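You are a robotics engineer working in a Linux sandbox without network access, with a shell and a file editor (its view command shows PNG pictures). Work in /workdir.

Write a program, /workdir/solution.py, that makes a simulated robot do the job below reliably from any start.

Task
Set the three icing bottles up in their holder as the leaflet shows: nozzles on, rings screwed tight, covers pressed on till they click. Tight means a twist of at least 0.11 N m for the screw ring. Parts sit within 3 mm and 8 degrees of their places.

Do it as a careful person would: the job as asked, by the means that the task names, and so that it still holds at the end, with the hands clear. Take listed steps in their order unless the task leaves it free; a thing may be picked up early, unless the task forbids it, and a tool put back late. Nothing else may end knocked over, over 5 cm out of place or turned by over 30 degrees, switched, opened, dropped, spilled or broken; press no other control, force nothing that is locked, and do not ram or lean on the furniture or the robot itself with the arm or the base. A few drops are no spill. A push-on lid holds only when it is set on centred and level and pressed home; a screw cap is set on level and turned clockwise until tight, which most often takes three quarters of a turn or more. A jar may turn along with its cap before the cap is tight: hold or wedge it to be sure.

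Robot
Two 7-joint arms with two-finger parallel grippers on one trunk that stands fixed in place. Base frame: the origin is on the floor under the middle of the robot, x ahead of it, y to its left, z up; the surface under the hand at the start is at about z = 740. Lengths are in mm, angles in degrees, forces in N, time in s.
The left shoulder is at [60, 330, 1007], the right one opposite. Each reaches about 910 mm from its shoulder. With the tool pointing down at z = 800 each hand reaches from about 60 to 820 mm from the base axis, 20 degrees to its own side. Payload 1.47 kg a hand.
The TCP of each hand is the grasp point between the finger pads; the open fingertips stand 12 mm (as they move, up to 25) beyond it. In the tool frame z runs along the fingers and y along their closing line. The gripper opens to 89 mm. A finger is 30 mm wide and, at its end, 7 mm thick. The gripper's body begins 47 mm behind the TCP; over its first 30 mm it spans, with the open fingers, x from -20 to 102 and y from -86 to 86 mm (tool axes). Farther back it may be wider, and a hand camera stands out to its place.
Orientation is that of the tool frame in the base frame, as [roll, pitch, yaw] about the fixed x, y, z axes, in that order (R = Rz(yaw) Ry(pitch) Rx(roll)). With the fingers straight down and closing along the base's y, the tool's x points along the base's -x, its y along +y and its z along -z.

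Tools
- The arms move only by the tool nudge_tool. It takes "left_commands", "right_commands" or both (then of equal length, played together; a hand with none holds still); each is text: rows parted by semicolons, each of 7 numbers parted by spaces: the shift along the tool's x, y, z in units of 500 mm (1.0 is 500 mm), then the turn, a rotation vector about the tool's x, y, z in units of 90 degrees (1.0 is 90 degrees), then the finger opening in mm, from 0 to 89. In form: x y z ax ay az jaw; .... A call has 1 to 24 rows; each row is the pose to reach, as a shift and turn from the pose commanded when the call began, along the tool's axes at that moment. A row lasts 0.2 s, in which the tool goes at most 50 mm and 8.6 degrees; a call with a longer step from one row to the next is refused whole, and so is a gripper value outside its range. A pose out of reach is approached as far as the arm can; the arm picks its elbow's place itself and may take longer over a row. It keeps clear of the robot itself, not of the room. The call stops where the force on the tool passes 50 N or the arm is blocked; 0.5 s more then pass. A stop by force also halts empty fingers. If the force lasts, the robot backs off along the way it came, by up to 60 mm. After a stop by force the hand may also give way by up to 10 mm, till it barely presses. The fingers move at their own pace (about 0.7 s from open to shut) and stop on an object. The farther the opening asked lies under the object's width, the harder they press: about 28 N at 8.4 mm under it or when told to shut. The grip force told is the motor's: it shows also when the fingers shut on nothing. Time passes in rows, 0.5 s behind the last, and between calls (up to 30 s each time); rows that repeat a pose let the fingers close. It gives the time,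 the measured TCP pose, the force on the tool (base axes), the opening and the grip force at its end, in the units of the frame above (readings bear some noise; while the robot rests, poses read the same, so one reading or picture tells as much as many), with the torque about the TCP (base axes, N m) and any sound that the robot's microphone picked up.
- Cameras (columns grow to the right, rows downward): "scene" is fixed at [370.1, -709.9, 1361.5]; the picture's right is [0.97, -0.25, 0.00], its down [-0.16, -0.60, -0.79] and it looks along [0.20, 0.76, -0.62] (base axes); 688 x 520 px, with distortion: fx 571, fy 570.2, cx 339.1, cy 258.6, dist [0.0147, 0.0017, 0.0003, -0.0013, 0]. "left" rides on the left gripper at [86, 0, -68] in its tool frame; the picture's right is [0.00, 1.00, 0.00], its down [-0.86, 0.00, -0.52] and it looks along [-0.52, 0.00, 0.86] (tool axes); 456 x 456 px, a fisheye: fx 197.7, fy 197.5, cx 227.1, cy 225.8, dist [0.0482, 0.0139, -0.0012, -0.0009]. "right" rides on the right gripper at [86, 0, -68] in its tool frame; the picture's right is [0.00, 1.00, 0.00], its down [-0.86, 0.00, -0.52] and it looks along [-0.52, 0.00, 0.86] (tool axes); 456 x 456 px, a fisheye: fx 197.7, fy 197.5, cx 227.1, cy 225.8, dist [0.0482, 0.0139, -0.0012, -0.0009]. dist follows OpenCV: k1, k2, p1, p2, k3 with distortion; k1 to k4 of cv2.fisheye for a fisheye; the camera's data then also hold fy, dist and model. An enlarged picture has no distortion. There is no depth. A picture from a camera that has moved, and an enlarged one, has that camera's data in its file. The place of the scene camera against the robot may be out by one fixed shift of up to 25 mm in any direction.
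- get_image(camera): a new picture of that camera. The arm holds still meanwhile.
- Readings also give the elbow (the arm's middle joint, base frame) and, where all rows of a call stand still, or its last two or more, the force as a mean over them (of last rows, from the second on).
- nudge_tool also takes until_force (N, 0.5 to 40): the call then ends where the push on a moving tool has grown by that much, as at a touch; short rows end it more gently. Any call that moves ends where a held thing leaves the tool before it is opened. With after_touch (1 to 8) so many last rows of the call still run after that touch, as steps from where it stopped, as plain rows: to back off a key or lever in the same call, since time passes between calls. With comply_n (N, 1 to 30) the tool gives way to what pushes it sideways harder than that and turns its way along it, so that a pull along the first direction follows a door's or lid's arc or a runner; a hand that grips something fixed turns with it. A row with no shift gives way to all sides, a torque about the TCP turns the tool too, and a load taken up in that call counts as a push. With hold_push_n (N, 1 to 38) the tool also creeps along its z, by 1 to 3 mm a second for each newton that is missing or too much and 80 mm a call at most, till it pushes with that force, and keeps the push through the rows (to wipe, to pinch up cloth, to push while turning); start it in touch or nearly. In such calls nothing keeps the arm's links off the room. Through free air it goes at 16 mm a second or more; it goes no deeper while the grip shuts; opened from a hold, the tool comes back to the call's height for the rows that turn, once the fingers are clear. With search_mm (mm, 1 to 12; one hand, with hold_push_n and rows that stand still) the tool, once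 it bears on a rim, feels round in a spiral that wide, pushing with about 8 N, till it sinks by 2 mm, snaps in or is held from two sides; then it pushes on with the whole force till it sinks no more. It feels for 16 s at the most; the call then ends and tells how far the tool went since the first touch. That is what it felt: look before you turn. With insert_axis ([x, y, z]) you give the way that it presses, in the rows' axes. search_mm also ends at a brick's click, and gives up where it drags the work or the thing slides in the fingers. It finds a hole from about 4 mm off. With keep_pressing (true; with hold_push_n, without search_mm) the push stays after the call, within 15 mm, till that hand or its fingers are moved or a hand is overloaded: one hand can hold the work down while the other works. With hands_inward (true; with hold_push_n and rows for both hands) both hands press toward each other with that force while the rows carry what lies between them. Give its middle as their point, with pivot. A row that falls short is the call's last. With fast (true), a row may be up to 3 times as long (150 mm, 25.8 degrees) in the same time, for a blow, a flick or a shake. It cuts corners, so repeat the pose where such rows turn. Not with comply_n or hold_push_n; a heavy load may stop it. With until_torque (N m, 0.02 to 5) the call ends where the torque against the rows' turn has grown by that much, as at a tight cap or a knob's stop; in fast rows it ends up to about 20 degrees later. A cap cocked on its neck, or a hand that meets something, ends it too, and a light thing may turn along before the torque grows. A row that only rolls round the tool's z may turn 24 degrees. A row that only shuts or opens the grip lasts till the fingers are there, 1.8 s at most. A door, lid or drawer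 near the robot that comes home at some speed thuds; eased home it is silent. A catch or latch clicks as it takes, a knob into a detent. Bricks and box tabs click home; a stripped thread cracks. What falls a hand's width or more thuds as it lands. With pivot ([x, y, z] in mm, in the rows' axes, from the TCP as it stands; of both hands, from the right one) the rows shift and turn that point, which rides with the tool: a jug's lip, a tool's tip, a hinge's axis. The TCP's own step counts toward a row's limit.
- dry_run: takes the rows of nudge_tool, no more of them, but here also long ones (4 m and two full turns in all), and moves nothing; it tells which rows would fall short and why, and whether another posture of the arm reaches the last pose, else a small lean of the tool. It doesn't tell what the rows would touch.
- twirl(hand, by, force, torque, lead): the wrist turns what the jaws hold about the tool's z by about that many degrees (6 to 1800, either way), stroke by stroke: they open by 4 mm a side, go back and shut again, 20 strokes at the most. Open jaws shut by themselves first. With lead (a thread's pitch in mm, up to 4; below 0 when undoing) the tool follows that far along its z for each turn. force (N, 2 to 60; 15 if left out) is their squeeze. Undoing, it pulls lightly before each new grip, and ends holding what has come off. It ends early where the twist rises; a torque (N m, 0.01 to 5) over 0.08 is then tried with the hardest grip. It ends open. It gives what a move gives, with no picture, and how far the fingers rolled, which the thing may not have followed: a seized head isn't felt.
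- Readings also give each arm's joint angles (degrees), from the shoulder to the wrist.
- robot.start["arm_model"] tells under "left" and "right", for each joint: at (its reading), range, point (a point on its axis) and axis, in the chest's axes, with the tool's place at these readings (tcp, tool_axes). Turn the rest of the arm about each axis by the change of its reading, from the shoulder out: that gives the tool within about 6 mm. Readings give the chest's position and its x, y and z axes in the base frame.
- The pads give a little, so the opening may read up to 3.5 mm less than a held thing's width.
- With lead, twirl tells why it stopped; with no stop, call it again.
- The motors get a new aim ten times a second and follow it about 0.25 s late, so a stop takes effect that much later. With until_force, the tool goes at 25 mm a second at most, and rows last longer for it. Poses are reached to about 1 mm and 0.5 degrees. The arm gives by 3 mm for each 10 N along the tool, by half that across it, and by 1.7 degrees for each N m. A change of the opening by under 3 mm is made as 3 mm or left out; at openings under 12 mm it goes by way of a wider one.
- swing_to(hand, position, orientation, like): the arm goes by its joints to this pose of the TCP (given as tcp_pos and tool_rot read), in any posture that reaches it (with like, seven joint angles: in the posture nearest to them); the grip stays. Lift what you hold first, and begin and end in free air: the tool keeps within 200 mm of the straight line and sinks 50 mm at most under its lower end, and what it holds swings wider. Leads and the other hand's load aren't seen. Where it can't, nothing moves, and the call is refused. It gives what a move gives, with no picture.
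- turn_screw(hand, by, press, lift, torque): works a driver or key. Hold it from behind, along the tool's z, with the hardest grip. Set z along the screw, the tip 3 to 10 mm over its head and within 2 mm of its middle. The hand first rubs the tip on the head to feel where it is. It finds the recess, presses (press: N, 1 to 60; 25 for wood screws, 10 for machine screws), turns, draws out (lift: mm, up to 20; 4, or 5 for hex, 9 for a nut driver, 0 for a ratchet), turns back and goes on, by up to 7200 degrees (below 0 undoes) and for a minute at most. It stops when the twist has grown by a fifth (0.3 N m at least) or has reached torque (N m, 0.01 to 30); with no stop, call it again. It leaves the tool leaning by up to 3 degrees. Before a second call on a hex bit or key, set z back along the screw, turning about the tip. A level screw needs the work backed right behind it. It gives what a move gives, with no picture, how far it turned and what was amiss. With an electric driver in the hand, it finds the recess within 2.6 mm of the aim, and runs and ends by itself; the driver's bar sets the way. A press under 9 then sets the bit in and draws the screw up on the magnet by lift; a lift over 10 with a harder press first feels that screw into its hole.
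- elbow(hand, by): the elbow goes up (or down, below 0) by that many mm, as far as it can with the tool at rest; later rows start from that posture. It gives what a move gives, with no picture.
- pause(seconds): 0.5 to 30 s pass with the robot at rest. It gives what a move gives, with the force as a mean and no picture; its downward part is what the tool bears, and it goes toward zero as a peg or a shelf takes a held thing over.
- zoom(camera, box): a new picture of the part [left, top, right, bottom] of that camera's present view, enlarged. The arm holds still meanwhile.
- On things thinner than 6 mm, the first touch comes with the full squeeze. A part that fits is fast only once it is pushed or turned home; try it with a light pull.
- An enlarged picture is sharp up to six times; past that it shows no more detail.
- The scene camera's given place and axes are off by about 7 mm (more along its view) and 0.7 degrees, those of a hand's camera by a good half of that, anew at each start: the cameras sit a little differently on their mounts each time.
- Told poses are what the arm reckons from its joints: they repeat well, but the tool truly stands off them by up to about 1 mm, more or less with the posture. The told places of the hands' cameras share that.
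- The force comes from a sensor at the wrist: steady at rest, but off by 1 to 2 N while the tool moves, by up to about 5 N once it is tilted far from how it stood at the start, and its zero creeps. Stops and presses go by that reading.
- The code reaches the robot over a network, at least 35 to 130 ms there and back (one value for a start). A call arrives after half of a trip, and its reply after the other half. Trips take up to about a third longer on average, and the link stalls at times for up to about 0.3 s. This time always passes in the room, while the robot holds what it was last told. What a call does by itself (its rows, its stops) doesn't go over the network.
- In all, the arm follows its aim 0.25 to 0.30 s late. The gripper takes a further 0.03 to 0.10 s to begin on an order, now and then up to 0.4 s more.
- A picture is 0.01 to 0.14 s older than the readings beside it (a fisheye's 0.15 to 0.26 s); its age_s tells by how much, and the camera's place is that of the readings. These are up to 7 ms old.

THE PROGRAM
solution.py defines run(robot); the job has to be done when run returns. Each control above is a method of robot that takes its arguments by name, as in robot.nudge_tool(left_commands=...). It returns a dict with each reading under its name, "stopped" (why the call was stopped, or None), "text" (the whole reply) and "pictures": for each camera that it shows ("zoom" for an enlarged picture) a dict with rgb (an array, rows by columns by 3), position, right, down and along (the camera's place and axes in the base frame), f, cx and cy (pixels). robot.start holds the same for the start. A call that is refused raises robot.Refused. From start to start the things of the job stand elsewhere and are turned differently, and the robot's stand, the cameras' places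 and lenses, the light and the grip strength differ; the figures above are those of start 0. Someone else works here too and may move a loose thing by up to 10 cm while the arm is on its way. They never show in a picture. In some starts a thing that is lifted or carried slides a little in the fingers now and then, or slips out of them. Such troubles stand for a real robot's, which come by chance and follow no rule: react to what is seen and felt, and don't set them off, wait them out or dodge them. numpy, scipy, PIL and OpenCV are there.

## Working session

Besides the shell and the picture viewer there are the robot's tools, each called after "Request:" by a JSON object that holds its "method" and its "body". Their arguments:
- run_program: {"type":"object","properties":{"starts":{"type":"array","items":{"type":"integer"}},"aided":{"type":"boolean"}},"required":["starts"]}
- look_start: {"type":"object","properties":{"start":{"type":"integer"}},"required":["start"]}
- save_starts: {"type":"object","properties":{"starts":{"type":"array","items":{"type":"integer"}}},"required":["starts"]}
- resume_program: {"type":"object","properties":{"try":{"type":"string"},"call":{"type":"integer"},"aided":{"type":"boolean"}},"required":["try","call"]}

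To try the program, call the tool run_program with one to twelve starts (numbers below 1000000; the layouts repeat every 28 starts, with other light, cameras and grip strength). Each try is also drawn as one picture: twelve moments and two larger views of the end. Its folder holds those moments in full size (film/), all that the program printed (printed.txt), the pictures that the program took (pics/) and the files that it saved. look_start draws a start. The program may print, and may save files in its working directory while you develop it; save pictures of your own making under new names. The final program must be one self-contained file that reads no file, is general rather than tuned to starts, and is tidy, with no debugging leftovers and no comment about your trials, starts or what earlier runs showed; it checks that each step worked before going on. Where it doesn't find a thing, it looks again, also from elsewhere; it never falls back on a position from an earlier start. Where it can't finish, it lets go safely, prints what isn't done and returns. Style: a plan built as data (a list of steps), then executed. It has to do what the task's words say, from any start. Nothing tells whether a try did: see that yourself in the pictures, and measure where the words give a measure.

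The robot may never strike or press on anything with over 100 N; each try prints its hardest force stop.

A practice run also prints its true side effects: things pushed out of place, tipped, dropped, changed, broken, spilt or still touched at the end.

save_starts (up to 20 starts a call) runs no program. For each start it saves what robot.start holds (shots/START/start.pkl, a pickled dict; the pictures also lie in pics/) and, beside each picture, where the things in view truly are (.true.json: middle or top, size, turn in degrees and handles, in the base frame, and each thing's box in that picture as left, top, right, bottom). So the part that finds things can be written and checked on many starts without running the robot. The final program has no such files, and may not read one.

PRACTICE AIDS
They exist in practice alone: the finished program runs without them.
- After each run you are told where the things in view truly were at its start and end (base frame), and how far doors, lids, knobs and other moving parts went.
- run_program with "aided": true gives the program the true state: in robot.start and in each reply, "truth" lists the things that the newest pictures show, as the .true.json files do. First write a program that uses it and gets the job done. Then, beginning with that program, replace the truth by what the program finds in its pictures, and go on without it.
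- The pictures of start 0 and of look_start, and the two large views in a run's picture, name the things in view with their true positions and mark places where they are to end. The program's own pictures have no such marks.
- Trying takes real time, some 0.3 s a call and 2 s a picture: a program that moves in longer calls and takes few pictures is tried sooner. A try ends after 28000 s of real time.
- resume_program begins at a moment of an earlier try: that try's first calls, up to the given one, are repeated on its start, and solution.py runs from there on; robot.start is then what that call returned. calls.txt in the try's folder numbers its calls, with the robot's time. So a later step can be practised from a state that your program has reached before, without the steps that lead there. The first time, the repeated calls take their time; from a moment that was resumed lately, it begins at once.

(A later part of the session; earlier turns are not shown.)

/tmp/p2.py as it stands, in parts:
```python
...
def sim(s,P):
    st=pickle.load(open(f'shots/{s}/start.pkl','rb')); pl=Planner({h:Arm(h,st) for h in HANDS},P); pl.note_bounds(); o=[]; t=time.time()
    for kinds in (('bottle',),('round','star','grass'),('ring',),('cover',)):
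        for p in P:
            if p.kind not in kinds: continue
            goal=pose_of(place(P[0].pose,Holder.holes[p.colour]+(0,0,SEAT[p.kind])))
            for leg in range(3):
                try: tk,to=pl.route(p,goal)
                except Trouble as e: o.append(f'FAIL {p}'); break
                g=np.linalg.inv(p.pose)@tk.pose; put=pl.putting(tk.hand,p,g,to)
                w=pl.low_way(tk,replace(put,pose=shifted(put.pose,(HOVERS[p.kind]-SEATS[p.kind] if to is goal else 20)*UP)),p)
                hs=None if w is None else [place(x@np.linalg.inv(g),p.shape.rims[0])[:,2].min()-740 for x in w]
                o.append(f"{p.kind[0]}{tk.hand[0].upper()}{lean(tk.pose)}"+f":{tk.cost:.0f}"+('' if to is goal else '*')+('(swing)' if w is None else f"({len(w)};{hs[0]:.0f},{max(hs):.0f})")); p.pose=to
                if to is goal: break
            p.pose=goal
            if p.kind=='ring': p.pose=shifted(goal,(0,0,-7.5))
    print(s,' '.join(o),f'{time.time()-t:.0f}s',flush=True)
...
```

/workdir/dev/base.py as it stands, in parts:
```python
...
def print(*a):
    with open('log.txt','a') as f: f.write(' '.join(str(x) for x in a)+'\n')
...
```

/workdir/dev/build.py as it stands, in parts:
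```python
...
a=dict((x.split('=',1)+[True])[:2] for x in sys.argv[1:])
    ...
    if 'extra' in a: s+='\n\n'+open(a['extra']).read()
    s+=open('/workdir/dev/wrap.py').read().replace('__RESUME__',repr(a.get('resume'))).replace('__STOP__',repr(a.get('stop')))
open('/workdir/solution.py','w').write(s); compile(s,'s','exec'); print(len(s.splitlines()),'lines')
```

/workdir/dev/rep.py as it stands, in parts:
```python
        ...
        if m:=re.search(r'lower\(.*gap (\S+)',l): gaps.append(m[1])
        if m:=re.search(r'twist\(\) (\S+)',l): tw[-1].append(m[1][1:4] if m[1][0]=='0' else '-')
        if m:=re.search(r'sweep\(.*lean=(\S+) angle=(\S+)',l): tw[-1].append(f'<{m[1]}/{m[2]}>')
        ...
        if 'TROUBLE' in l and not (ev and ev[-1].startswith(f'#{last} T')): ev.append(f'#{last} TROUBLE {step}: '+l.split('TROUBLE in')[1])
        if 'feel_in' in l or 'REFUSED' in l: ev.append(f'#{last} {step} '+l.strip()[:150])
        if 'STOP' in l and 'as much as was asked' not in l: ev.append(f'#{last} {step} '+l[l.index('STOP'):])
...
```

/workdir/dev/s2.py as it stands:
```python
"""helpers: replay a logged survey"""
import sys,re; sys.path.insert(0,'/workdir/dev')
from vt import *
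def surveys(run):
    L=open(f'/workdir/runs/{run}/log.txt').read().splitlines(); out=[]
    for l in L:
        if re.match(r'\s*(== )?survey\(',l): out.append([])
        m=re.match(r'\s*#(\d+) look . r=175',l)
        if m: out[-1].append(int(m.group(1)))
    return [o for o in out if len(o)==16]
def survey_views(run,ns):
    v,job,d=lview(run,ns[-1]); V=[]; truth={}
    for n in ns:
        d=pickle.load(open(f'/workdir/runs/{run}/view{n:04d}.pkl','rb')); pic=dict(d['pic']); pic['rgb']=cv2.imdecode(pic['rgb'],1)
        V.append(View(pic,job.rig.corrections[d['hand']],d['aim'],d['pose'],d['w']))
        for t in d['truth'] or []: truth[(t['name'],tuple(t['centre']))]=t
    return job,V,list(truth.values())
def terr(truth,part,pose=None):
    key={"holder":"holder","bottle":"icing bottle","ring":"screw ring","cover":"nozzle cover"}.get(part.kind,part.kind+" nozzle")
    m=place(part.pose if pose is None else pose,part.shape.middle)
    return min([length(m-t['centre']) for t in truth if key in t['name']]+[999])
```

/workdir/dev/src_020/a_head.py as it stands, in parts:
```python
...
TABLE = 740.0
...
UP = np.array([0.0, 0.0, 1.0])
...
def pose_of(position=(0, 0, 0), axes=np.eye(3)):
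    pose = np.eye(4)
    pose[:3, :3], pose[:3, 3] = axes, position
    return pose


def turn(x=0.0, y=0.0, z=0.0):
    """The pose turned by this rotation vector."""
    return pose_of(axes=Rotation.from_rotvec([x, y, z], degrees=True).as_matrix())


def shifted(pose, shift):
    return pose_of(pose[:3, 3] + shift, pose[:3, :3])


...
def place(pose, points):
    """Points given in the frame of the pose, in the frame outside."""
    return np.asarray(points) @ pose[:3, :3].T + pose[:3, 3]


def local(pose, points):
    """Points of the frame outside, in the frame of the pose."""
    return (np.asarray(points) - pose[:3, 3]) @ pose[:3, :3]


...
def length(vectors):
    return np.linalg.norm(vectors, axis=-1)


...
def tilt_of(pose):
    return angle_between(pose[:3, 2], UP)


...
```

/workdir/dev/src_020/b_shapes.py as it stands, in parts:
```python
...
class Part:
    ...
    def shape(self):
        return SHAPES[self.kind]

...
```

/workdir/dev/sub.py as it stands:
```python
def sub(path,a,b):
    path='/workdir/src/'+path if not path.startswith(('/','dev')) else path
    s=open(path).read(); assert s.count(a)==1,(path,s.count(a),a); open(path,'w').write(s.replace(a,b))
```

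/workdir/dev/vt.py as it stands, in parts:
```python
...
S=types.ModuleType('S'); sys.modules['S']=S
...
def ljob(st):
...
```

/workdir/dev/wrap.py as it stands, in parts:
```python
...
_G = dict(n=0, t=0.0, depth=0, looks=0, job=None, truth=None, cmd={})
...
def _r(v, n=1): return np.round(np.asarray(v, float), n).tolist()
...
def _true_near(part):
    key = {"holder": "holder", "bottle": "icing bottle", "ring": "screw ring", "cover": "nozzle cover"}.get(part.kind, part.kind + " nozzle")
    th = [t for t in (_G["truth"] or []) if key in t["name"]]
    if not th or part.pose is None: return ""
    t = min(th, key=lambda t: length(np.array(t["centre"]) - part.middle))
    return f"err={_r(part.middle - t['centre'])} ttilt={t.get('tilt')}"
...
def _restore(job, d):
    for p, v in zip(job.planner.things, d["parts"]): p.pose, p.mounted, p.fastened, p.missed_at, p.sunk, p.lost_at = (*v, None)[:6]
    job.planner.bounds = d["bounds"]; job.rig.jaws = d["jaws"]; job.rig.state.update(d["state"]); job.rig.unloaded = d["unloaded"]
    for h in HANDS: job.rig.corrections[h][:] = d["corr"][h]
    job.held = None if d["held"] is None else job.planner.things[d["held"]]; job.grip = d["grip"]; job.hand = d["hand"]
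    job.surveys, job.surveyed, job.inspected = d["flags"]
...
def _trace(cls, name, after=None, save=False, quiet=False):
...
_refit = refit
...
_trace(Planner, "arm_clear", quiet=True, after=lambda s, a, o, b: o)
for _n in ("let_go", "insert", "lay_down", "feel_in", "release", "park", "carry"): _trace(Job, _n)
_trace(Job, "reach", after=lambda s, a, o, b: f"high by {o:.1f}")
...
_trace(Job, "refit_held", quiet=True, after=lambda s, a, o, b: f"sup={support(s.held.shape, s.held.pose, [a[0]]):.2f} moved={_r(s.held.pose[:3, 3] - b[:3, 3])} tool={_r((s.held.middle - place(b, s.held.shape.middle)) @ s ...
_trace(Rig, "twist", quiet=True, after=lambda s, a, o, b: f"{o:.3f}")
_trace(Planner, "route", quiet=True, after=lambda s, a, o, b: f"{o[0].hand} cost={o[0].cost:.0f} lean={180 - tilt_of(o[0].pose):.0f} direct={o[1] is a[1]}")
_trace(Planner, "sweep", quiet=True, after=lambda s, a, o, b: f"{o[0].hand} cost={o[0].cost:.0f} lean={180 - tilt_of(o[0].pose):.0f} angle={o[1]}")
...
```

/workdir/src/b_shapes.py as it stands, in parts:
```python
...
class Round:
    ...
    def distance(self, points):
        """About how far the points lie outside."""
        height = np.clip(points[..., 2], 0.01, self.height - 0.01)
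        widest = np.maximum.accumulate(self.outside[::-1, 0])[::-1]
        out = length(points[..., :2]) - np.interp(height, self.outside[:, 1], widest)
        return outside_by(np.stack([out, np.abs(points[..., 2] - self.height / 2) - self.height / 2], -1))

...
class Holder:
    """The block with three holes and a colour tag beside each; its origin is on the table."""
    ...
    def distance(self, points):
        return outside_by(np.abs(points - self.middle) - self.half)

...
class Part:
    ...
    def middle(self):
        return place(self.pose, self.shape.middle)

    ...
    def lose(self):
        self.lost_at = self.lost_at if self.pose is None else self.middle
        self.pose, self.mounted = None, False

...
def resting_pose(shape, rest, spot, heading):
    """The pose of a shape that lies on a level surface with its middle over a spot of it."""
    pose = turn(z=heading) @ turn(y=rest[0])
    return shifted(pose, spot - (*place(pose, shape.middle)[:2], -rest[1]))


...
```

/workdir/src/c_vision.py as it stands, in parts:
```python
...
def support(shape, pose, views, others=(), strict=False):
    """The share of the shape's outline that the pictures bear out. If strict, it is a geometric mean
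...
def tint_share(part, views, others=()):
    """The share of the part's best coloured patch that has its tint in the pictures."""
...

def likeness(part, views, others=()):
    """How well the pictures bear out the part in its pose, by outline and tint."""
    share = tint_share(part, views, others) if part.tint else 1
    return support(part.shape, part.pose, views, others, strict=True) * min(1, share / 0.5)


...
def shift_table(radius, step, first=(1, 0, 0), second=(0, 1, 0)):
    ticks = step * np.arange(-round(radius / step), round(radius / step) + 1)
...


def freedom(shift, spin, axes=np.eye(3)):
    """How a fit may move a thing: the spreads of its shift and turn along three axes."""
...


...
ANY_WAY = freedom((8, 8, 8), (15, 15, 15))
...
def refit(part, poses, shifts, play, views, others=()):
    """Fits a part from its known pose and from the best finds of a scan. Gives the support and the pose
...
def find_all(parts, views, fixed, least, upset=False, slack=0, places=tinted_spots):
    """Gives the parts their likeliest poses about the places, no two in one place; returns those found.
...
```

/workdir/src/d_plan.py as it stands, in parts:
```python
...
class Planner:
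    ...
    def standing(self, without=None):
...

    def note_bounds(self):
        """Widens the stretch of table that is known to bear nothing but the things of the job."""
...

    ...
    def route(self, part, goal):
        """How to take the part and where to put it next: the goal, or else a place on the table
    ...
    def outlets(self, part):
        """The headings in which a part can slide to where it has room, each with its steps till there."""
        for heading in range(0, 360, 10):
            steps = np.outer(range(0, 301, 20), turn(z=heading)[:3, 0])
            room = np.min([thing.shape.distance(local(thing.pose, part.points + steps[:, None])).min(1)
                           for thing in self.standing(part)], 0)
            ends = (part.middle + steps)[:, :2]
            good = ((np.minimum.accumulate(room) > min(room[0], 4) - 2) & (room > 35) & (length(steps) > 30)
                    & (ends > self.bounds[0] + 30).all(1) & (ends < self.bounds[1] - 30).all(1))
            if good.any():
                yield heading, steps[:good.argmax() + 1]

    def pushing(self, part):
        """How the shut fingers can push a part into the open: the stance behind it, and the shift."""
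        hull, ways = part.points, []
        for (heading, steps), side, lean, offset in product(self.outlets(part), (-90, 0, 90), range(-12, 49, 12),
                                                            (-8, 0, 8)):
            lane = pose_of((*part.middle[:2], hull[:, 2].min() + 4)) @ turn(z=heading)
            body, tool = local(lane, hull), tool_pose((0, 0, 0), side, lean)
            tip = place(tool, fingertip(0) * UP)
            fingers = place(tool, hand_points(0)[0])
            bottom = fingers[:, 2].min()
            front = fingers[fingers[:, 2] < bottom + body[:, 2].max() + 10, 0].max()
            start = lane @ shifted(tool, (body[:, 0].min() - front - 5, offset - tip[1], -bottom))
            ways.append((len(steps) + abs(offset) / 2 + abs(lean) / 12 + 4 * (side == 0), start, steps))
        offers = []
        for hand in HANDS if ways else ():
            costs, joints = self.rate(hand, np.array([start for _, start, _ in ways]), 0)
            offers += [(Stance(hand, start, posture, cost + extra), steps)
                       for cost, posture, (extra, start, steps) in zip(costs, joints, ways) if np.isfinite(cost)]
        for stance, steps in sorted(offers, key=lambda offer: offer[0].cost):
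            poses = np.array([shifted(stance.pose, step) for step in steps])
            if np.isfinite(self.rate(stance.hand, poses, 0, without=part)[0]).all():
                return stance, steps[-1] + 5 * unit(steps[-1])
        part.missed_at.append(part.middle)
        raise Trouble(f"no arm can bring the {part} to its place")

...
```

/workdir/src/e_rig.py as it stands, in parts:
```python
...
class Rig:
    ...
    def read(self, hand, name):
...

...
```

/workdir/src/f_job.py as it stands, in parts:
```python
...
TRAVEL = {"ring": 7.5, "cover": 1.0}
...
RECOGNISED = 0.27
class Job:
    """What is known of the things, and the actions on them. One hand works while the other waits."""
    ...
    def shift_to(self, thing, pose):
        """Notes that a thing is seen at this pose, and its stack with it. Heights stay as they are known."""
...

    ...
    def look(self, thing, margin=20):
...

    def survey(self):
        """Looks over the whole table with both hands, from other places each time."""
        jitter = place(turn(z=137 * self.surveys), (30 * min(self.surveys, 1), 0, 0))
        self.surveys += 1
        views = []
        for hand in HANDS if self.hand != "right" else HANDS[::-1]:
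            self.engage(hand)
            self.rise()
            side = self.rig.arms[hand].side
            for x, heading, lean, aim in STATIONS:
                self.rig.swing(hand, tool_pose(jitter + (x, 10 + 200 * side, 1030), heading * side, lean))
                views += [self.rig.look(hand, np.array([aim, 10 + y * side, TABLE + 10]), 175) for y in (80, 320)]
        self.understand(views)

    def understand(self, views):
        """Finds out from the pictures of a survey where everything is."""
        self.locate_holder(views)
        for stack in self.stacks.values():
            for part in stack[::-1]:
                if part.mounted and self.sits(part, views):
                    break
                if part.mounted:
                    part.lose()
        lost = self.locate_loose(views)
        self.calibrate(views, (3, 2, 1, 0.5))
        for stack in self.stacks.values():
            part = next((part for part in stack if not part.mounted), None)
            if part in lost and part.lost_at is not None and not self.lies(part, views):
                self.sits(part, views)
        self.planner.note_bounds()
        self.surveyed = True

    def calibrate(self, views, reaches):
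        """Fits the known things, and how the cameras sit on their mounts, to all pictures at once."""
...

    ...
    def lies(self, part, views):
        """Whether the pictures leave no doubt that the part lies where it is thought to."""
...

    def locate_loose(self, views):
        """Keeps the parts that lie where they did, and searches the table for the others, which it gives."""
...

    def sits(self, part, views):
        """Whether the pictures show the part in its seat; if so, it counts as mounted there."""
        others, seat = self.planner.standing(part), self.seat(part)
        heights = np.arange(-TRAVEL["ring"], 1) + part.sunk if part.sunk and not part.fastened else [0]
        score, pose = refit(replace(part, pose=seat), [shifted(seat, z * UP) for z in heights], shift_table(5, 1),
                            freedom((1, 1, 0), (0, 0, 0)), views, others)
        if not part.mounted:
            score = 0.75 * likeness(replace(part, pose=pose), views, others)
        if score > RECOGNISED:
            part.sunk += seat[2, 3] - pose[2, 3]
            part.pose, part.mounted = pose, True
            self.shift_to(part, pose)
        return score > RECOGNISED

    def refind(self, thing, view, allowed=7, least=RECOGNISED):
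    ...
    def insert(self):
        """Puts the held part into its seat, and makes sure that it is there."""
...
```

```bash
cd /workdir && cat > /tmp/e1.py <<'EOF'
import sys; sys.path.insert(0,'/workdir/dev')
from sub import sub
sub('c_vision.py','''def likeness(part, views, others=()):
    """How well the pictures bear out the part in its pose, by outline and tint."""
    share = tint_share(part, views, others) if part.tint else 1
    return support(part.shape, part.pose, views, others, strict=True) * min(1, share / 0.5)
''','''def likeness(part, views, others=(), lenience=0.0):
    """How well the pictures bear out the part in its pose, by outline and tint. lenience is the share
    that the outline earns alone."""
    share = tint_share(part, views, others) if part.tint else 1
    return support(part.shape, part.pose, views, others, strict=True) * np.interp(share, (0, 0.5), (lenience, 1))
''')
sub('f_job.py','''                views += [self.rig.look(hand, np.array([aim, 10 + y * side, TABLE + 10]), 175) for y in (80, 320)]
''','''                views += [self.rig.look(hand, np.array([aim, 10 + y * side, TABLE + 10]), 175) for y in (80, 320)]
                if self.holder.pose is not None:
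                    views.append(self.rig.look(hand, self.holder.middle + 70 * UP, 140))
''')
sub('f_job.py','''            for part in stack[::-1]:
                if part.mounted and self.sits(part, views):
                    break
                if part.mounted:
                    part.lose()
        lost = self.locate_loose(views)
        self.calibrate(views, (3, 2, 1, 0.5))
        for stack in self.stacks.values():
            part = next((part for part in stack if not part.mounted), None)
            if part in lost and part.lost_at is not None and not self.lies(part, views):
                self.sits(part, views)
''','''            for part in [part for part in stack[::-1] if part.mounted]:
                if self.sits(part, views) if part.sunk else self.perches(part, views):
                    break
                part.lose()
        lost = self.locate_loose(views)
        self.calibrate(views, (3, 2, 1, 0.5))
        for part in lost:
            if part.lost_at is not None and not self.lies(part, views):
                self.track_down(part, views)
''')
sub('f_job.py','''    def sits(self, part, views):
        """Whether the pictures show the part in its seat; if so, it counts as mounted there."""
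        others, seat = self.planner.standing(part), self.seat(part)
        heights = np.arange(-TRAVEL["ring"], 1) + part.sunk if part.sunk and not part.fastened else [0]
        score, pose = refit(replace(part, pose=seat), [shifted(seat, z * UP) for z in heights], shift_table(5, 1),
                            freedom((1, 1, 0), (0, 0, 0)), views, others)
        if not part.mounted:
            score = 0.75 * likeness(replace(part, pose=pose), views, others)
        if score > RECOGNISED:
            part.sunk += seat[2, 3] - pose[2, 3]
            part.pose, part.mounted = pose, True
            self.shift_to(part, pose)
        return score > RECOGNISED
''','''    def track_down(self, part, views):
        """Looks for a part that doesn't plainly lie on the table: on its bottle, then on the holder."""
        due = next(other for other in self.stacks[part.colour] if not other.mounted)
        if part is not due or not self.perches(part, views):
            find_all([part], views, self.planner.standing(part), 0.3, upset=True,
                     places=lambda *_: place(self.holder.pose, Holder.top_spots))

    def sits(self, part, views):
        """Whether the pictures show a mounted part in its seat."""
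        seat = self.seat(part)
        heights = np.arange(-TRAVEL["ring"], 1) + part.sunk if part.sunk and not part.fastened else [0]
        score, pose = refit(replace(part, pose=seat), [shifted(seat, z * UP) for z in heights], shift_table(5, 1),
                            freedom((1, 1, 0), (0, 0, 0)), views, self.planner.standing(part))
        if score > RECOGNISED:
            part.sunk, part.pose = part.sunk + seat[2, 3] - pose[2, 3], pose
            self.shift_to(part, pose)
        return score > RECOGNISED

    def perches(self, part, views):
        """Whether the pictures show the part on or about its seat. It counts as mounted only if it
        stands straight and low enough."""
        others, seat, nozzle = self.planner.standing(part), self.seat(part), self.stacks[part.colour][1]
        slants = [shifted(seat, tilt / 4 * UP) @ turn(z=heading) @ turn(y=tilt)
                  for tilt, heading in product((10, 24), range(0, 360, 45))]
        trial = replace(part, pose=seat)
        trial.pose = refit(trial, [seat, *slants], shift_table(8, 1), ANY_WAY, views, others)[1]
        score = likeness(trial, views, others, 0.5)
        if part.kind == "cover":
            score -= likeness(nozzle, views, [other for other in others if other is not nozzle], 0.5)
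        if score > 0.3:
            part.pose = trial.pose
            part.mounted = tilt_of(part.pose) < 6 and length(part.pose[:3, 3] - seat[:3, 3]) < 3.5
        if score > 0.3 and part.mounted:
            part.pose = seat
            self.shift_to(part, pose_of(trial.middle))
        return score > 0.3
''')
EOF
python3 /tmp/e1.py && cat > dev/s3.py <<'EOF'
"""s3.py i n RUNGLOB: replays all logged surveys with the present code"""
import sys; sys.path.insert(0,'/workdir/dev')
from s2 import *
runs=sorted(r.split('/')[-1] for r in glob.glob('/workdir/runs/'+sys.argv[3]))[int(sys.argv[1])::int(sys.argv[2])]
first=int(sys.argv[4]) if len(sys.argv)>4 else 0
sc={}; pe=[]
_sits=Job.sits; _refit=S.refit; _perches=Job.perches; _like=S.likeness
def refit2(*a):
    v=_refit(*a); sc['last']=v[0]; sc['pose']=v[1]; return v
S.refit=refit2
def like2(*a):
    v=_like(*a); sc.setdefault('l',[]).append(round(float(v),2)); return v
S.likeness=like2
def sits(self,part,views):
    o=_sits(self,part,views); sc[str(part)]=(o,sc['last']); return o
Job.sits=sits
def perches(self,part,views):
    was=part.mounted; seat=self.seat(part); sc['l']=[]; o=_perches(self,part,views)
    pe.append(f"[{part} {int(was)}>{int(o)}{int(part.mounted)} {sc['l']} t{tilt_of(sc['pose']):.0f} d{length(sc['pose'][:3,3]-seat[:3,3]):.1f}]"); return o
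Job.perches=perches
for run in runs:
    for k,ns in enumerate(surveys(run)):
        if k<first: continue
        job,V,truth=survey_views(run,ns); sc.clear(); pe.clear(); t=time.time()
        try:
            job.understand(V)
        except Trouble as e: print(run,k,'TROUBLE',e); continue
        out=[]
        for p in job.planner.things:
            if p.pose is None: out.append(f'{p}:NONE'); continue
            if p.mounted:
                if str(p) in sc and (sc[str(p)][1]<.42 or terr(truth,p)>3): out.append(f'{p}^{sc[str(p)][1]:.2f}/{terr(truth,p):.0f}')
                continue
            l=likeness(p,V,job.planner.standing(p)); e=terr(truth,p)
            if l<.38 or e>3: out.append(f'{p}:{l:.2f}/{e:.0f}')
        out+=[f'{n} not seated {v[1]:.2f}' for n,v in sc.items() if n not in('last','pose','l') and not v[0]]
        print(run,k,f'{time.time()-t:.0f}s',*out,*pe,flush=True)
EOF
sed -i 's/m=re.match(r.\\s\*#(\\d+) look . r=175.,l)/m=re.match(r"\\s*#(\\d+) look . r=(175|140)",l)/; s/if len(o)==16\]/if len(o) in (16,24)]/' dev/s2.py && sed -n 4,11p dev/s2.py
export OMP_NUM_THREADS=1; (python3 dev/s3.py 0 2 '0[12][890]_start*' 1 > /tmp/s3a.txt 2>&1 &) ; timeout 560 python3 dev/s3.py 1 2 '0[12][890]_start*' 1 > /tmp/s3b.txt 2>&1; cat /tmp/s3a.txt /tmp/s3b.txt | grep -v "s$"
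```

```text
def surveys(run):
    L=open(f'/workdir/runs/{run}/log.txt').read().splitlines(); out=[]
    for l in L:
        if re.match(r'\s*(== )?survey\(',l): out.append([])
        m=re.match(r"\s*#(\d+) look . r=(175|140)",l)
        if m: out[-1].append(int(m.group(1)))
    return [o for o in out if len(o) in (16,24)]
def survey_views(run,ns):
018_start11 1 12s [red bottle 1>11 [0.52] t1 d0.9]
018_start11 2 12s [red bottle 1>11 [0.56] t1 d0.7]
018_start11 3 11s [red bottle 1>11 [0.58] t0 d0.6]
018_start11 4 12s round nozzle:0.33/3 [red bottle 1>11 [0.54] t1 d0.9]
018_start9 1 4s [blue ring 1>11 [0.56] t5 d2.1] [grass nozzle 1>11 [0.62] t0 d0.3]
019_start15 1 7s [round nozzle 1>11 [0.41] t0 d0.2] [star nozzle 1>11 [0.52] t1 d0.4] [grass nozzle 1>11 [0.6] t1 d0.2]
019_start17 1 7s [round nozzle 1>11 [0.45] t2 d1.0] [blue bottle 1>11 [0.56] t0 d1.3] [green bottle 1>11 [0.56] t1 d1.7]
020_start26 1 6s [round nozzle 1>11 [0.56] t0 d0.4] [star nozzle 1>11 [0.59] t1 d0.3] [grass nozzle 1>11 [0.57] t0 d0.1]
020_start26 2 4s [grass nozzle 1>11 [0.59] t0 d0.1]
020_start26 3 3s [grass nozzle 1>11 [0.6] t1 d0.5]
020_start26 4 3s [grass nozzle 1>11 [0.53] t0 d0.2]
020_start26 5 3s [grass nozzle 1>11 [0.62] t0 d0.2]
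020_start26 6 4s [grass nozzle 1>11 [0.6] t0 d0.2]
018_start4 1 7s [red bottle 1>11 [0.59] t1 d0.5] [blue bottle 1>11 [0.57] t0 d0.8] [green bottle 1>11 [0.6] t0 d0.9]
018_start6 1 12s star nozzle:0.36/1 [red bottle 1>11 [0.59] t1 d0.8]
018_start8 1 4s [round nozzle 1>11 [0.57] t0 d0.1] [star nozzle 1>11 [0.5] t1 d0.4] [grass nozzle 1>11 [0.63] t0 d0.3]
018_start8 2 4s [round nozzle 1>11 [0.56] t1 d0.1] [star nozzle 1>11 [0.53] t2 d0.3] [grass nozzle 1>11 [0.59] t0 d0.3]
018_start8 3 6s [star nozzle 1>11 [0.44] t1 d0.3] [grass nozzle 1>11 [0.51] t0 d0.9]
019_start12 1 13s [red bottle 1>11 [0.6] t0 d0.3] [blue bottle 1>11 [0.57] t0 d0.6]
019_start12 2 7s round nozzle:0.37/1 [red bottle 1>11 [0.57] t0 d1.2] [blue bottle 1>11 [0.59] t1 d1.4] [green bottle 1>11 [0.6] t0 d0.8]
019_start12 3 7s [red bottle 1>11 [0.55] t0 d0.8] [blue bottle 1>11 [0.59] t0 d0.7] [green bottle 1>11 [0.58] t0 d0.8]
019_start12 4 5s [grass nozzle 1>11 [0.5] t0 d0.2]
019_start14 1 6s [grass nozzle 1>11 [0.62] t0 d0.4]
019_start16 1 3s [star nozzle 1>11 [0.54] t1 d0.3] [grass nozzle 1>11 [0.55] t0 d0.2]
020_start27 2 3s [red cover 1>10 [0.53, 0.02] t13 d7.0]
020_start27 3 3s [red cover 1>10 [0.47, 0.03] t13 d2.5]
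020_start27 4 3s [red cover 1>10 [0.46, 0.03] t13 d4.0]
020_start27 5 3s [red cover 1>10 [0.45, 0.02] t15 d4.1]
020_start27 6 3s [red cover 1>10 [0.43, 0.03] t13 d3.1]
020_start27 7 3s [red cover 1>10 [0.58, 0.02] t13 d6.7]
020_start31 1 8s [round nozzle 1>11 [0.52] t1 d0.2] [star nozzle 1>11 [0.53] t0 d0.4] [grass nozzle 1>11 [0.48] t0 d0.5]
020_start52 1 6s round nozzle:0.35/2 [red bottle 1>11 [0.58] t1 d0.5] [blue bottle 1>11 [0.6] t0 d0.7]
```

```bash
cd /workdir && cat > dev/s4.py <<'EOF'
"""s4.py i n GLOB: perches / holder-top search for parts that are not there"""
import sys; sys.path.insert(0,'/workdir/dev')
from s2 import *
runs=sorted(r.split('/')[-1] for r in glob.glob('/workdir/runs/'+sys.argv[3]))[int(sys.argv[1])::int(sys.argv[2])]
L=[]; _like=S.likeness
def like2(*a):
    v=_like(*a); L.append(round(float(v),2)); return v
S.likeness=like2
for run in runs:
    for k,ns in enumerate(surveys(run)):
        if k<1: continue
        job,V,truth=survey_views(run,ns)
        try: job.understand(V)
        except Trouble as e: continue
        out=[]
        for st in job.stacks.values():
            p=next((p for p in st if not p.mounted),None)
            if p is None or p.pose is None or p.middle[2]>800: continue
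            old=p.pose; p.pose=None; L.clear(); t=time.time(); o=job.perches(p,V); s=f'{p} {o} {L}'; p.pose=None; p.mounted=False
            if not out:
                L.clear(); t1=time.time(); f=find_all([p],V,job.planner.standing(p),0.3,upset=True,places=lambda *_: place(job.holder.pose,Holder.top_spots)); s+=f' top:{len(f)} {max(L)} {time.time()-t1:.0f}s'
            out.append(s); p.pose=old
        if out: print(run,k,' | '.join(out),flush=True)
EOF
export OMP_NUM_THREADS=1; (timeout 570 python3 dev/s4.py 0 2 '0[12][890]_start*' > /tmp/s3a.txt 2>&1 &) ; timeout 570 python3 dev/s4.py 1 2 '0[12][890]_start*' > /tmp/s3b.txt 2>&1; cat /tmp/s3a.txt /tmp/s3b.txt
```

```text
018_start11 1 round nozzle False [0.13] top:0 0.01 14s | blue bottle False [0.05] | green bottle False [0.04]
018_start11 2 round nozzle False [0.11] top:0 0.01 14s | blue bottle False [0.06] | green bottle False [0.05]
018_start11 3 round nozzle False [0.09] top:0 0.05 9s | blue bottle False [0.05] | green bottle False [0.04]
018_start11 4 round nozzle False [0.09] top:0 0.02 11s | blue bottle False [0.05] | green bottle False [0.04]
018_start7 1 red bottle False [0.08] top:0 0.05 19s | blue bottle False [0.09] | green bottle False [0.12]
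018_start7 2 red bottle False [0.09] top:0 0.04 18s | blue bottle False [0.1] | green bottle False [0.09]
018_start9 1 red cover False [0.12, 0.49] top:0 0.45 14s | blue cover False [0.16, 0.25] | green ring False [0.06]
019_start13 1 red cover False [0.16, 0.38] top:0 0.46 19s | blue cover False [0.31, 0.45] | green cover False [0.36, 0.37]
019_start13 2 red cover False [0.14, 0.39] top:0 0.46 18s | blue cover False [0.26, 0.41] | green cover False [0.33, 0.36]
019_start13 3 red cover False [0.16, 0.4] top:0 0.45 17s | blue cover False [0.27, 0.39] | green cover False [0.41, 0.4]
019_start13 4 red cover False [0.18, 0.38] top:0 0.42 17s | blue cover False [0.23, 0.4] | green cover False [0.38, 0.41]
019_start15 1 red ring False [0.1] top:0 0.15 15s | blue ring False [0.07] | green ring False [0.06]
019_start17 1 red ring False [0.12] top:0 0.24 14s | star nozzle False [0.08] | grass nozzle False [0.08]
020_start26 1 red ring False [0.07] top:0 0.21 11s | blue ring False [0.07] | green ring False [0.1]
020_start26 2 red cover False [0.19, 0.37] top:0 0.37 13s | blue cover False [0.27, 0.19] | green ring False [0.11]
020_start26 3 red cover False [0.21, 0.4] top:0 0.4 13s | blue cover False [0.24, 0.18] | green ring False [0.1]
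020_start26 4 red cover False [0.12, 0.38] top:0 0.41 14s | blue cover False [0.25, 0.28] | green ring False [0.1]
020_start26 5 red cover False [0.2, 0.38] top:0 0.41 13s | blue cover False [0.28, 0.24] | green ring False [0.11]
020_start26 6 red cover False [0.12, 0.39] top:0 0.38 13s | blue cover False [0.23, 0.26] | green ring False [0.08]
020_start26 7 red cover False [0.22, 0.39] top:0 0.44 15s | blue cover False [0.27, 0.34] | green cover False [0.33, 0.28]
020_start26 8 red cover False [0.2, 0.38] top:0 0.4 17s | blue cover False [0.25, 0.25] | green cover False [0.38, 0.29]
_start54 16 3s
018_start4 1 round nozzle False [0.1] top:0 0.26 10s | star nozzle False [0.14] | grass nozzle False [0.12]
018_start6 1 round nozzle False [0.15] top:0 0.02 13s | blue bottle False [0.05] | green bottle False [0.08]
018_start6 2 green cover False [0.37, 0.36] top:0 0.29 27s
018_start8 1 red ring False [0.06] top:0 0.15 18s | blue ring False [0.09] | green ring False [0.17]
018_start8 2 red ring False [0.07] top:0 0.13 18s | blue ring False [0.09] | green ring False [0.13]
018_start8 3 red cover False [0.17, 0.37] top:0 0.23 14s | blue ring False [0.1] | green ring False [0.1]
019_start12 1 round nozzle False [0.21] top:0 0.23 8s | star nozzle False [0.06] | green bottle False [0.11]
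019_start12 2 round nozzle False [0.2] top:0 0.19 7s | star nozzle False [0.17] | grass nozzle False [0.13]
019_start12 3 round nozzle False [0.2] top:0 0.31 7s | star nozzle False [0.13] | grass nozzle False [0.14]
019_start12 4 red cover False [0.37, 0.34] top:0 0.48 14s | blue cover False [0.27, 0.41] | green ring False [0.11]
019_start12 5 red cover False [0.42, 0.35] top:0 0.42 13s | blue cover False [0.29, 0.36] | green cover False [0.28, 0.32]
019_start12 6 green cover False [0.29, 0.36] top:0 0.45 15s
019_start14 1 red cover False [0.24, 0.25] top:0 0.34 16s | blue cover False [0.18, 0.45] | green ring False [0.06]
019_start16 1 red cover False [0.12, 0.41] top:0 0.44 14s | blue ring False [0.06] | green ring False [0.14]
019_start22 1 red cover False [0.14, 0.37] top:0 0.39 15s | blue cover False [0.16, 0.48] | green cover False [0.22, 0.46]
020_start27 1 red cover False [0.26, 0.35] top:0 0.43 16s | blue cover False [0.09, 0.45] | green cover False [0.11, 0.44]
020_start27 2 blue cover False [0.09, 0.46] top:0 0.4 14s | green cover False [0.14, 0.46]
020_start27 3 blue cover False [0.1, 0.45] top:0 0.25 16s | green cover False [0.12, 0.46]
020_start27 4 blue cover False [0.09, 0.44] top:0 0.33 15s | green cover False [0.14, 0.45]
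020_start27 5 blue cover False [0.09, 0.46] top:0 0.43 17s | green cover False [0.16, 0.45]
020_start27 6 blue cover False [0.08, 0.43] top:0 0.19 17s | green cover False [0.14, 0.44]
020_start31 1 red ring False [0.09] top:0 0.16 19s | blue ring False [0.09] | green ring False [0.24]
020_start52 1 round nozzle False [0.15] top:0 0.25 12s | star nozzle False [0.14] | green bottle False [0.1]
```

```bash
cd /workdir && cat > /tmp/e2.py <<'EOF'
import sys; sys.path.insert(0,'/workdir/dev')
from sub import sub
w='/workdir/dev/wrap.py'
sub(w,'"lay_down", "feel_in", "release", "park", "carry"): _trace(Job, _n)','"lay_down", "shove", "release", "park", "carry", "track_down"): _trace(Job, _n)\n_trace(Job, "settle", after=lambda s, a, o, b: o, quiet=True)\n_trace(Job, "stroke", after=lambda s, a, o, b: f"torque {o:.3f}", quiet=True)\n_trace(Planner, "pushing", quiet=True, after=lambda s, a, o, b: f"{o[0].hand} cost={o[0].cost:.0f} lean={180 - tilt_of(o[0].pose):.0f} shift={_r(o[1])}")\n_trace(Job, "perches", quiet=True, after=lambda s, a, o, b: f"{o} mounted={a[0].mounted} like={_G[\'like\']} tilt={o and _r(tilt_of(a[0].pose))} {_true_near(a[0])}")')
sub(w,'''after=lambda s, a, o, b: f"{o[0].hand} cost={o[0].cost:.0f} lean={180 - tilt_of(o[0].pose):.0f} direct''','''after=lambda s, a, o, b: o and f"{o[0].hand} cost={o[0].cost:.0f} lean={180 - tilt_of(o[0].pose):.0f} direct''')
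sub(w,'job.rig.unloaded = d["unloaded"]','job.rig.unloaded = np.ravel(d["unloaded"])[:3]')
sub(w,'''_trace(Rig, "twist", quiet=True, after=lambda s, a, o, b: f"{o:.3f}")\n''','')
r='/workdir/dev/rep.py'
sub(r,r'''re.search(r'twist\(\) (\S+)',l)''',r'''re.search(r'stroke\(.*torque (\S+)',l)''')
sub(r,"if 'feel_in' in l or 'REFUSED' in l:","if 'search_mm' in l and 'TEXT' not in l or 'REFUSED' in l or 'pushing' in l or 'track_down' in l or ('perches' in l and 'mounted=True' not in l):")
sub('/workdir/dev/p2.py','''try: tk,to=pl.route(p,goal)
                except Trouble as e:''','''try: tk,to=pl.route(p,goal)
                except (Trouble,TypeError) as e:''')
EOF
python3 /tmp/e2.py && python3 dev/build.py && ls runs/020_start28/state*; cat > /tmp/t5.py <<'EOF'
import sys; sys.path.insert(0,'/workdir/dev')
from vt import *
job=ljob('020_start28/state0410.pkl'); p=job.parts['cover','blue']
print(p.middle,tilt_of(p.pose),local(job.holder.pose,p.middle),local(job.holder.pose,p.pose[:3,3]))
t=time.time(); r=job.planner.route(p,job.seat(p)); print(r and r[0].cost,time.time()-t)
t=time.time(); print([(h,len(s)) for h,s in job.planner.outlets(p)])
st,sh=job.planner.pushing(p); print(st.hand,st.cost,180-tilt_of(st.pose),local(job.holder.pose,st.pose[:3,3]),sh@job.holder.pose[:3,:3],time.time()-t)
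print(job.holder.pose[:3,:3].T@st.pose[:3,:3])
p.pose=shifted(p.pose,sh); t=time.time(); r=job.planner.route(p,job.seat(p)); print(r and r[0].cost,time.time()-t)
EOF
OMP_NUM_THREADS=1 python3 /tmp/t5.py
```

```text
1858 lines
runs/020_start28/state0000.pkl
runs/020_start28/state0026.pkl
runs/020_start28/state0043.pkl
runs/020_start28/state0061.pkl
runs/020_start28/state0079.pkl
runs/020_start28/state0097.pkl
runs/020_start28/state0115.pkl
runs/020_start28/state0133.pkl
runs/020_start28/state0153.pkl
runs/020_start28/state0206.pkl
runs/020_start28/state0224.pkl
runs/020_start28/state0281.pkl
runs/020_start28/state0298.pkl
runs/020_start28/state0352.pkl
runs/020_start28/state0373.pkl
runs/020_start28/state0383.pkl
runs/020_start28/state0410.pkl
runs/020_start28/state0435.pkl
runs/020_start28/state0460.pkl
runs/020_start28/state0485.pkl
runs/020_start28/state0510.pkl
runs/020_start28/state0531.pkl
runs/020_start28/state0556.pkl
runs/020_start28/state0581.pkl
runs/020_start28/state0606.pkl
runs/020_start28/state0631.pkl
runs/020_start28/state0656.pkl
[ 678.13201599 -143.70880745  755.42058154] 96.0 [127.55984816  71.26690324  15.42058154] [110.34197429  59.71192791  17.6       ]
None 13.27611231803894
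[(40, 3), (50, 3), (60, 4), (70, 4), (80, 6), (90, 9), (100, 16), (250, 5), (260, 5), (270, 4), (280, 4), (290, 4), (300, 4), (320, 3)]
right 6.8075521312251634 0.0 [167.71631403  46.28140615  28.69445931] [-55.18914057  34.33888121   0.        ] 2.8928816318511963
[[ 0.52829048  0.8490637   0.        ]
 [ 0.8490637  -0.52829048 -0.        ]
 [ 0.          0.         -1.        ]]
9.796735804372158 13.324068546295166
```

```bash
cd /workdir && cat > dev/p3.py <<'EOF'
"""p3.py seed n: routes for upset parts at random places near the way to the holder"""
import sys; sys.path.insert(0,'/workdir/dev')
from vt import *
import re
rng=np.random.default_rng(int(sys.argv[1]))
runs=sorted(r.split('/')[-1] for r in glob.glob('/workdir/runs/0[12][890]_start*'))
for it in range(int(sys.argv[2])):
    run=runs[rng.integers(len(runs))]; L=open(f'/workdir/runs/{run}/log.txt').read()
    ms=re.findall(r'== mount\((.*?)\) \[call (\d+)',L); kind=sys.argv[3].split(',')[it%len(sys.argv[3].split(','))]
    ms=[m for m in ms if kind in m[0]]
    if not ms: continue
    name,n=ms[rng.integers(len(ms))]; job=ljob(f'{run}/state{int(n):04d}.pkl'); p=next(p for p in job.planner.things if str(p)==name)
    if p.pose is None: continue
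    seat=job.seat(p); rest=p.shape.rests[rng.integers(len(p.shape.rests))] if p.kind=='cover' else p.shape.rests[rng.integers(1,len(p.shape.rests))]
    a=p.middle.copy()
    for _ in range(200):
        u=rng.uniform(0,1); spot=a*(1-u)+seat[:3,3]*u+rng.normal(0,30,3); spot[2]=TABLE
        p.pose=resting_pose(p.shape,rest,spot,rng.uniform(0,360))
        room=min(t.shape.distance(local(t.pose,p.points)).min() for t in job.planner.standing(p))
        if room>0.5 and spot[0]<job.planner.bounds[1,0]: break
    job.planner.note_bounds(); o=[]; t=time.time(); at=p.middle.round()
    for leg in range(6):
        r=job.planner.route(p,seat)
        if r is None:
            try: st,sh=job.planner.pushing(p)
            except Trouble: o.append('FAIL'); break
            o.append(f'push{st.hand[0].upper()}{length(sh):.0f}'); p.pose=shifted(p.pose,sh); continue
        tk,to=r; o.append(f"{tk.hand[0].upper()}{180-tilt_of(tk.pose):.0f}:{tk.cost:.0f}>{tilt_of(to):.0f}"); p.pose=to
        if to is seat: break
    else: o.append('ENDLESS')
    print(run,name,'tilt',rest[0],at[:2],f'room {room:.0f}',*o,f'{time.time()-t:.0f}s',flush=True)
EOF
export OMP_NUM_THREADS=1; (timeout 570 python3 dev/p3.py 1 60 bottle,nozzle,ring,cover > /tmp/s3a.txt 2>&1 &) ; timeout 570 python3 dev/p3.py 2 60 nozzle,ring,cover,bottle > /tmp/s3b.txt 2>&1; cat /tmp/s3a.txt /tmp/s3b.txt | sort -k3,3 -k5,5n
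```

```text
018_start10 green bottle tilt 90 [701. 151.] room 31 L42:13>0 1s
018_start10 red bottle tilt 90 [655. 207.] room 6 L55:50>0 15s
018_start8 green bottle tilt 90 [625.  52.] room 1 R30:12>90 L18:10>0 12s
019_start18 blue bottle tilt 90 [690.  23.] room 21 R42:11>0 1s
019_start18 green bottle tilt 90 [461. 173.] room 30 R18:11>0 1s
019_start23 blue bottle tilt 90 [690. 102.] room 7 L18:19>0 1s
019_start23 red bottle tilt 90 [543. 243.] room 2 L30:19>0 1s
020_start25 red bottle tilt 90 [658. 178.] room 1 L18:10>0 1s
020_start54 red bottle tilt 90 [663. 207.] room 8 L33:16>90 L23:12>0 10s
020_start27 red cover tilt 0 [466. -94.] room 66 R0:7>0 2s
020_start28 blue cover tilt 0 [ 676. -132.] room 11 R0:15>0 1s
018_start10 green cover tilt 96 [531. -17.] room 60 R0:12>0 1s
020_start27 red cover tilt 96 [ 756. -211.] room 82 R24:11>0 1s
020_start54 red cover tilt 96 [589.  11.] room 19 L36:17>0 1s
018_start10 green cover tilt 180 [721. -12.] room 6 FAIL 58s
018_start6 blue cover tilt 180 [ 616. -207.] room 12 R24:33>96 R12:12>0 75s
019_start16 blue cover tilt 180 [ 531. -298.] room 120 R36:25>96 R12:12>0 82s
020_start30 green cover tilt 180 [ 665. -233.] room 101 R36:26>96 L0:11>0 74s
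020_start31 grass nozzle tilt 101 [612. 130.] room 34 L5:22>0 0s
018_start7 star nozzle tilt 103 [748. -83.] room 76 pushR45 pushR45 pushL45 pushR45 pushL45 pushR45 ENDLESS 119s
019_start17 star nozzle tilt 103 [544. 210.] room 50 L17:7>103 R7:15>0 11s
020_start13 star nozzle tilt 103 [615. 254.] room 5 pushL105 L17:7>103 R7:14>0 24s
018_start11 round nozzle tilt 104 [720.  33.] room 19 pushL45 pushR45 pushL45 pushR45 pushL45 pushR45 ENDLESS 150s
018_start6 round nozzle tilt 104 [478.  82.] room 57 L16:7>104 L8:15>0 12s
019_start18 round nozzle tilt 104 [ 536. -137.] room 16 R8:20>0 0s
019_start23 round nozzle tilt 104 [584. 301.] room 88 L8:25>0 0s
020_start29 round nozzle tilt 104 [511.  33.] room 2 pushL65 L8:17>0 19s
018_start9 red ring tilt 90 [ 514. -191.] room 6 R23:17>90 L6:10>0 12s
019_start19 red ring tilt 90 [456. -66.] room 19 R6:14>0 1s
020_start27 blue ring tilt 90 [512. -72.] room 23 L18:10>0 1s
019_start14 green ring tilt 180 [558.  16.] room 33 L36:41>90 L6:9>0 72s
020_start26 red ring tilt 180 [775. 190.] room 38 L36:42>90 L18:9>0 70s
020_start31 red ring tilt 180 [698.  97.] room 38 L36:43>90 R6:9>0 70s
020_start31 red ring tilt 180 [710. -38.] room 22 L36:46>90 R18:9>0 66s
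020_start41 red ring tilt 180 [598. -84.] room 42 R36:43>90 L6:8>0 70s
020_start54 red ring tilt 180 [713. 201.] room 51 L36:42>90 R6:9>0 71s
```

```bash
cd /workdir && cat > /tmp/e3.py <<'EOF'
import sys; sys.path.insert(0,'/workdir/dev')
from sub import sub
sub('d_plan.py','''        """The headings in which a part can slide to where it has room, each with its steps till there."""
        for heading in range(0, 360, 10):
            steps = np.outer(range(0, 301, 20), turn(z=heading)[:3, 0])
            room = np.min([thing.shape.distance(local(thing.pose, part.points + steps[:, None])).min(1)
                           for thing in self.standing(part)], 0)
            ends = (part.middle + steps)[:, :2]
            good = ((np.minimum.accumulate(room) > min(room[0], 4) - 2) & (room > 35) & (length(steps) > 30)
                    & (ends > self.bounds[0] + 30).all(1) & (ends < self.bounds[1] - 30).all(1))
            if good.any():
                yield heading, steps[:good.argmax() + 1]
''','''        """The headings in which a part can slide, each with the cost of the best place that way, by its
        room and its reach, and the steps till there."""
        for heading in range(0, 360, 10):
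            steps = np.outer(range(0, 301, 20), turn(z=heading)[:3, 0])
            room = np.min([thing.shape.distance(local(thing.pose, part.points + steps[:, None])).min(1)
                           for thing in self.standing(part)], 0)
            ends = (part.middle + steps)[:, :2]
            far = np.min([length(ends - arm.shoulder[:2]) for arm in self.arms.values()], 0)
            costs = length(steps) / 20 + np.maximum(35 - room, 0) + np.maximum(far - 650, 0) / 3
            good = ((np.minimum.accumulate(room) > min(room[0], 4) - 2) & (length(steps) > 30)
                    & (ends > self.bounds[0] + 15).all(1) & (ends < self.bounds[1] - 15).all(1))
            if good.any():
                last = np.where(good, costs, np.inf).argmin()
                yield heading, costs[last], steps[:last + 1]
''')
sub('d_plan.py','''        for (heading, steps), side, lean, offset in product(self.outlets(part), (-90, 0, 90), range(-12, 49, 12),
                                                            (-8, 0, 8)):''','''        for (heading, cost, steps), side, lean, offset in product(self.outlets(part), range(0, 360, 45),
                                                                  range(-12, 49, 12), (-8, 0, 8)):''')
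sub('d_plan.py','''ways.append((len(steps) + abs(offset) / 2 + abs(lean) / 12 + 4 * (side == 0), start, steps))''','''ways.append((cost + abs(offset) / 2 + abs(lean) / 12 + 6 * (side % 90 > 0) + 4 * (side % 180 == 0),
                         start, steps))''')
EOF
python3 /tmp/e3.py; cat > /tmp/t6.py <<'EOF'
import sys; sys.path.insert(0,'/workdir/dev')
from vt import *
import re
for run,name,xy,tilt in [('018_start7','star nozzle',(748,-83),103),('018_start11','round nozzle',(720,33),104),('018_start10','green cover',(721,-12),180)]:
  L=open(f'/workdir/runs/{run}/log.txt').read(); n=re.findall(r'== mount\(%s\) \[call (\d+)'%name,L)[0]
  for hd in (110,):
    job=ljob(f'{run}/state{int(n):04d}.pkl'); p=next(p for p in job.planner.things if str(p)==name)
    p.pose=resting_pose(p.shape,next(r for r in p.shape.rests if r[0]==tilt),np.array([*xy,740.]),hd)
    print(run,job.planner.bounds.round().tolist(),local(job.holder.pose,p.middle).round(),job.holder.middle.round(),[(h,round(c),len(s)) for h,c,s in job.planner.outlets(p)])
    t=time.time()
    try: st,sh=job.planner.pushing(p); print(st.hand,round(st.cost),round(180-tilt_of(st.pose)),sh.round(),round(time.time()-t))
    except Trouble as e: print(e,time.time()-t)
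EOF
OMP_NUM_THREADS=1 python3 /tmp/t6.py
```

```text
018_start7 [[318.0, -199.0], [791.0, 295.0]] [ 194. -277.    9.] [520. 166. 755.] [(50, 41, 3), (60, 39, 3), (70, 38, 3), (80, 36, 3), (90, 31, 16), (100, 32, 3), (110, 29, 3), (120, 27, 3), (130, 25, 3), (140, 23, 3), (150, 21, 3), (160, 15, 4), (170, 11, 12), (180, 9, 10), (190, 16, 3), (200, 16, 3), (210, 16, 3), (220, 17, 3), (230, 13, 4), (240, 12, 6), (250, 12, 6), (260, 17, 6), (270, 23, 6), (280, 27, 3), (290, 29, 3), (300, 32, 3), (310, 34, 3)]
right 17 36 [-36. -99.   0.] 15
018_start11 [[408.0, -261.0], [922.0, 517.0]] [-6. 79.  8.] [642.  19. 755.] [(0, 39, 3), (10, 38, 3), (20, 36, 3), (30, 35, 3), (40, 33, 3), (50, 31, 3), (60, 28, 3), (70, 26, 3), (80, 23, 5), (90, 16, 11), (100, 9, 10), (110, 35, 3), (120, 40, 3), (130, 45, 3), (240, 56, 3), (250, 51, 3), (260, 47, 3), (270, 20, 11), (280, 35, 4), (290, 35, 3), (300, 37, 3), (310, 39, 3), (320, 39, 3), (330, 40, 3), (340, 40, 3), (350, 40, 3)]
left 25 24 [-32. 182.   0.] 14
018_start10 [[445.0, -235.0], [803.0, 268.0]] [  3. -64.  21.] [658. -22. 755.] [(0, 42, 3), (10, 43, 3), (20, 43, 3), (30, 41, 3), (40, 39, 3), (50, 38, 3), (60, 36, 4), (70, 33, 5), (80, 29, 7), (90, 18, 13), (100, 53, 5), (270, 57, 3), (280, 28, 10), (290, 35, 8), (300, 35, 5), (310, 36, 4), (320, 38, 3), (330, 38, 3), (340, 39, 3), (350, 41, 3)]
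left 82 36 [ -0. -45.   0.] 10
```

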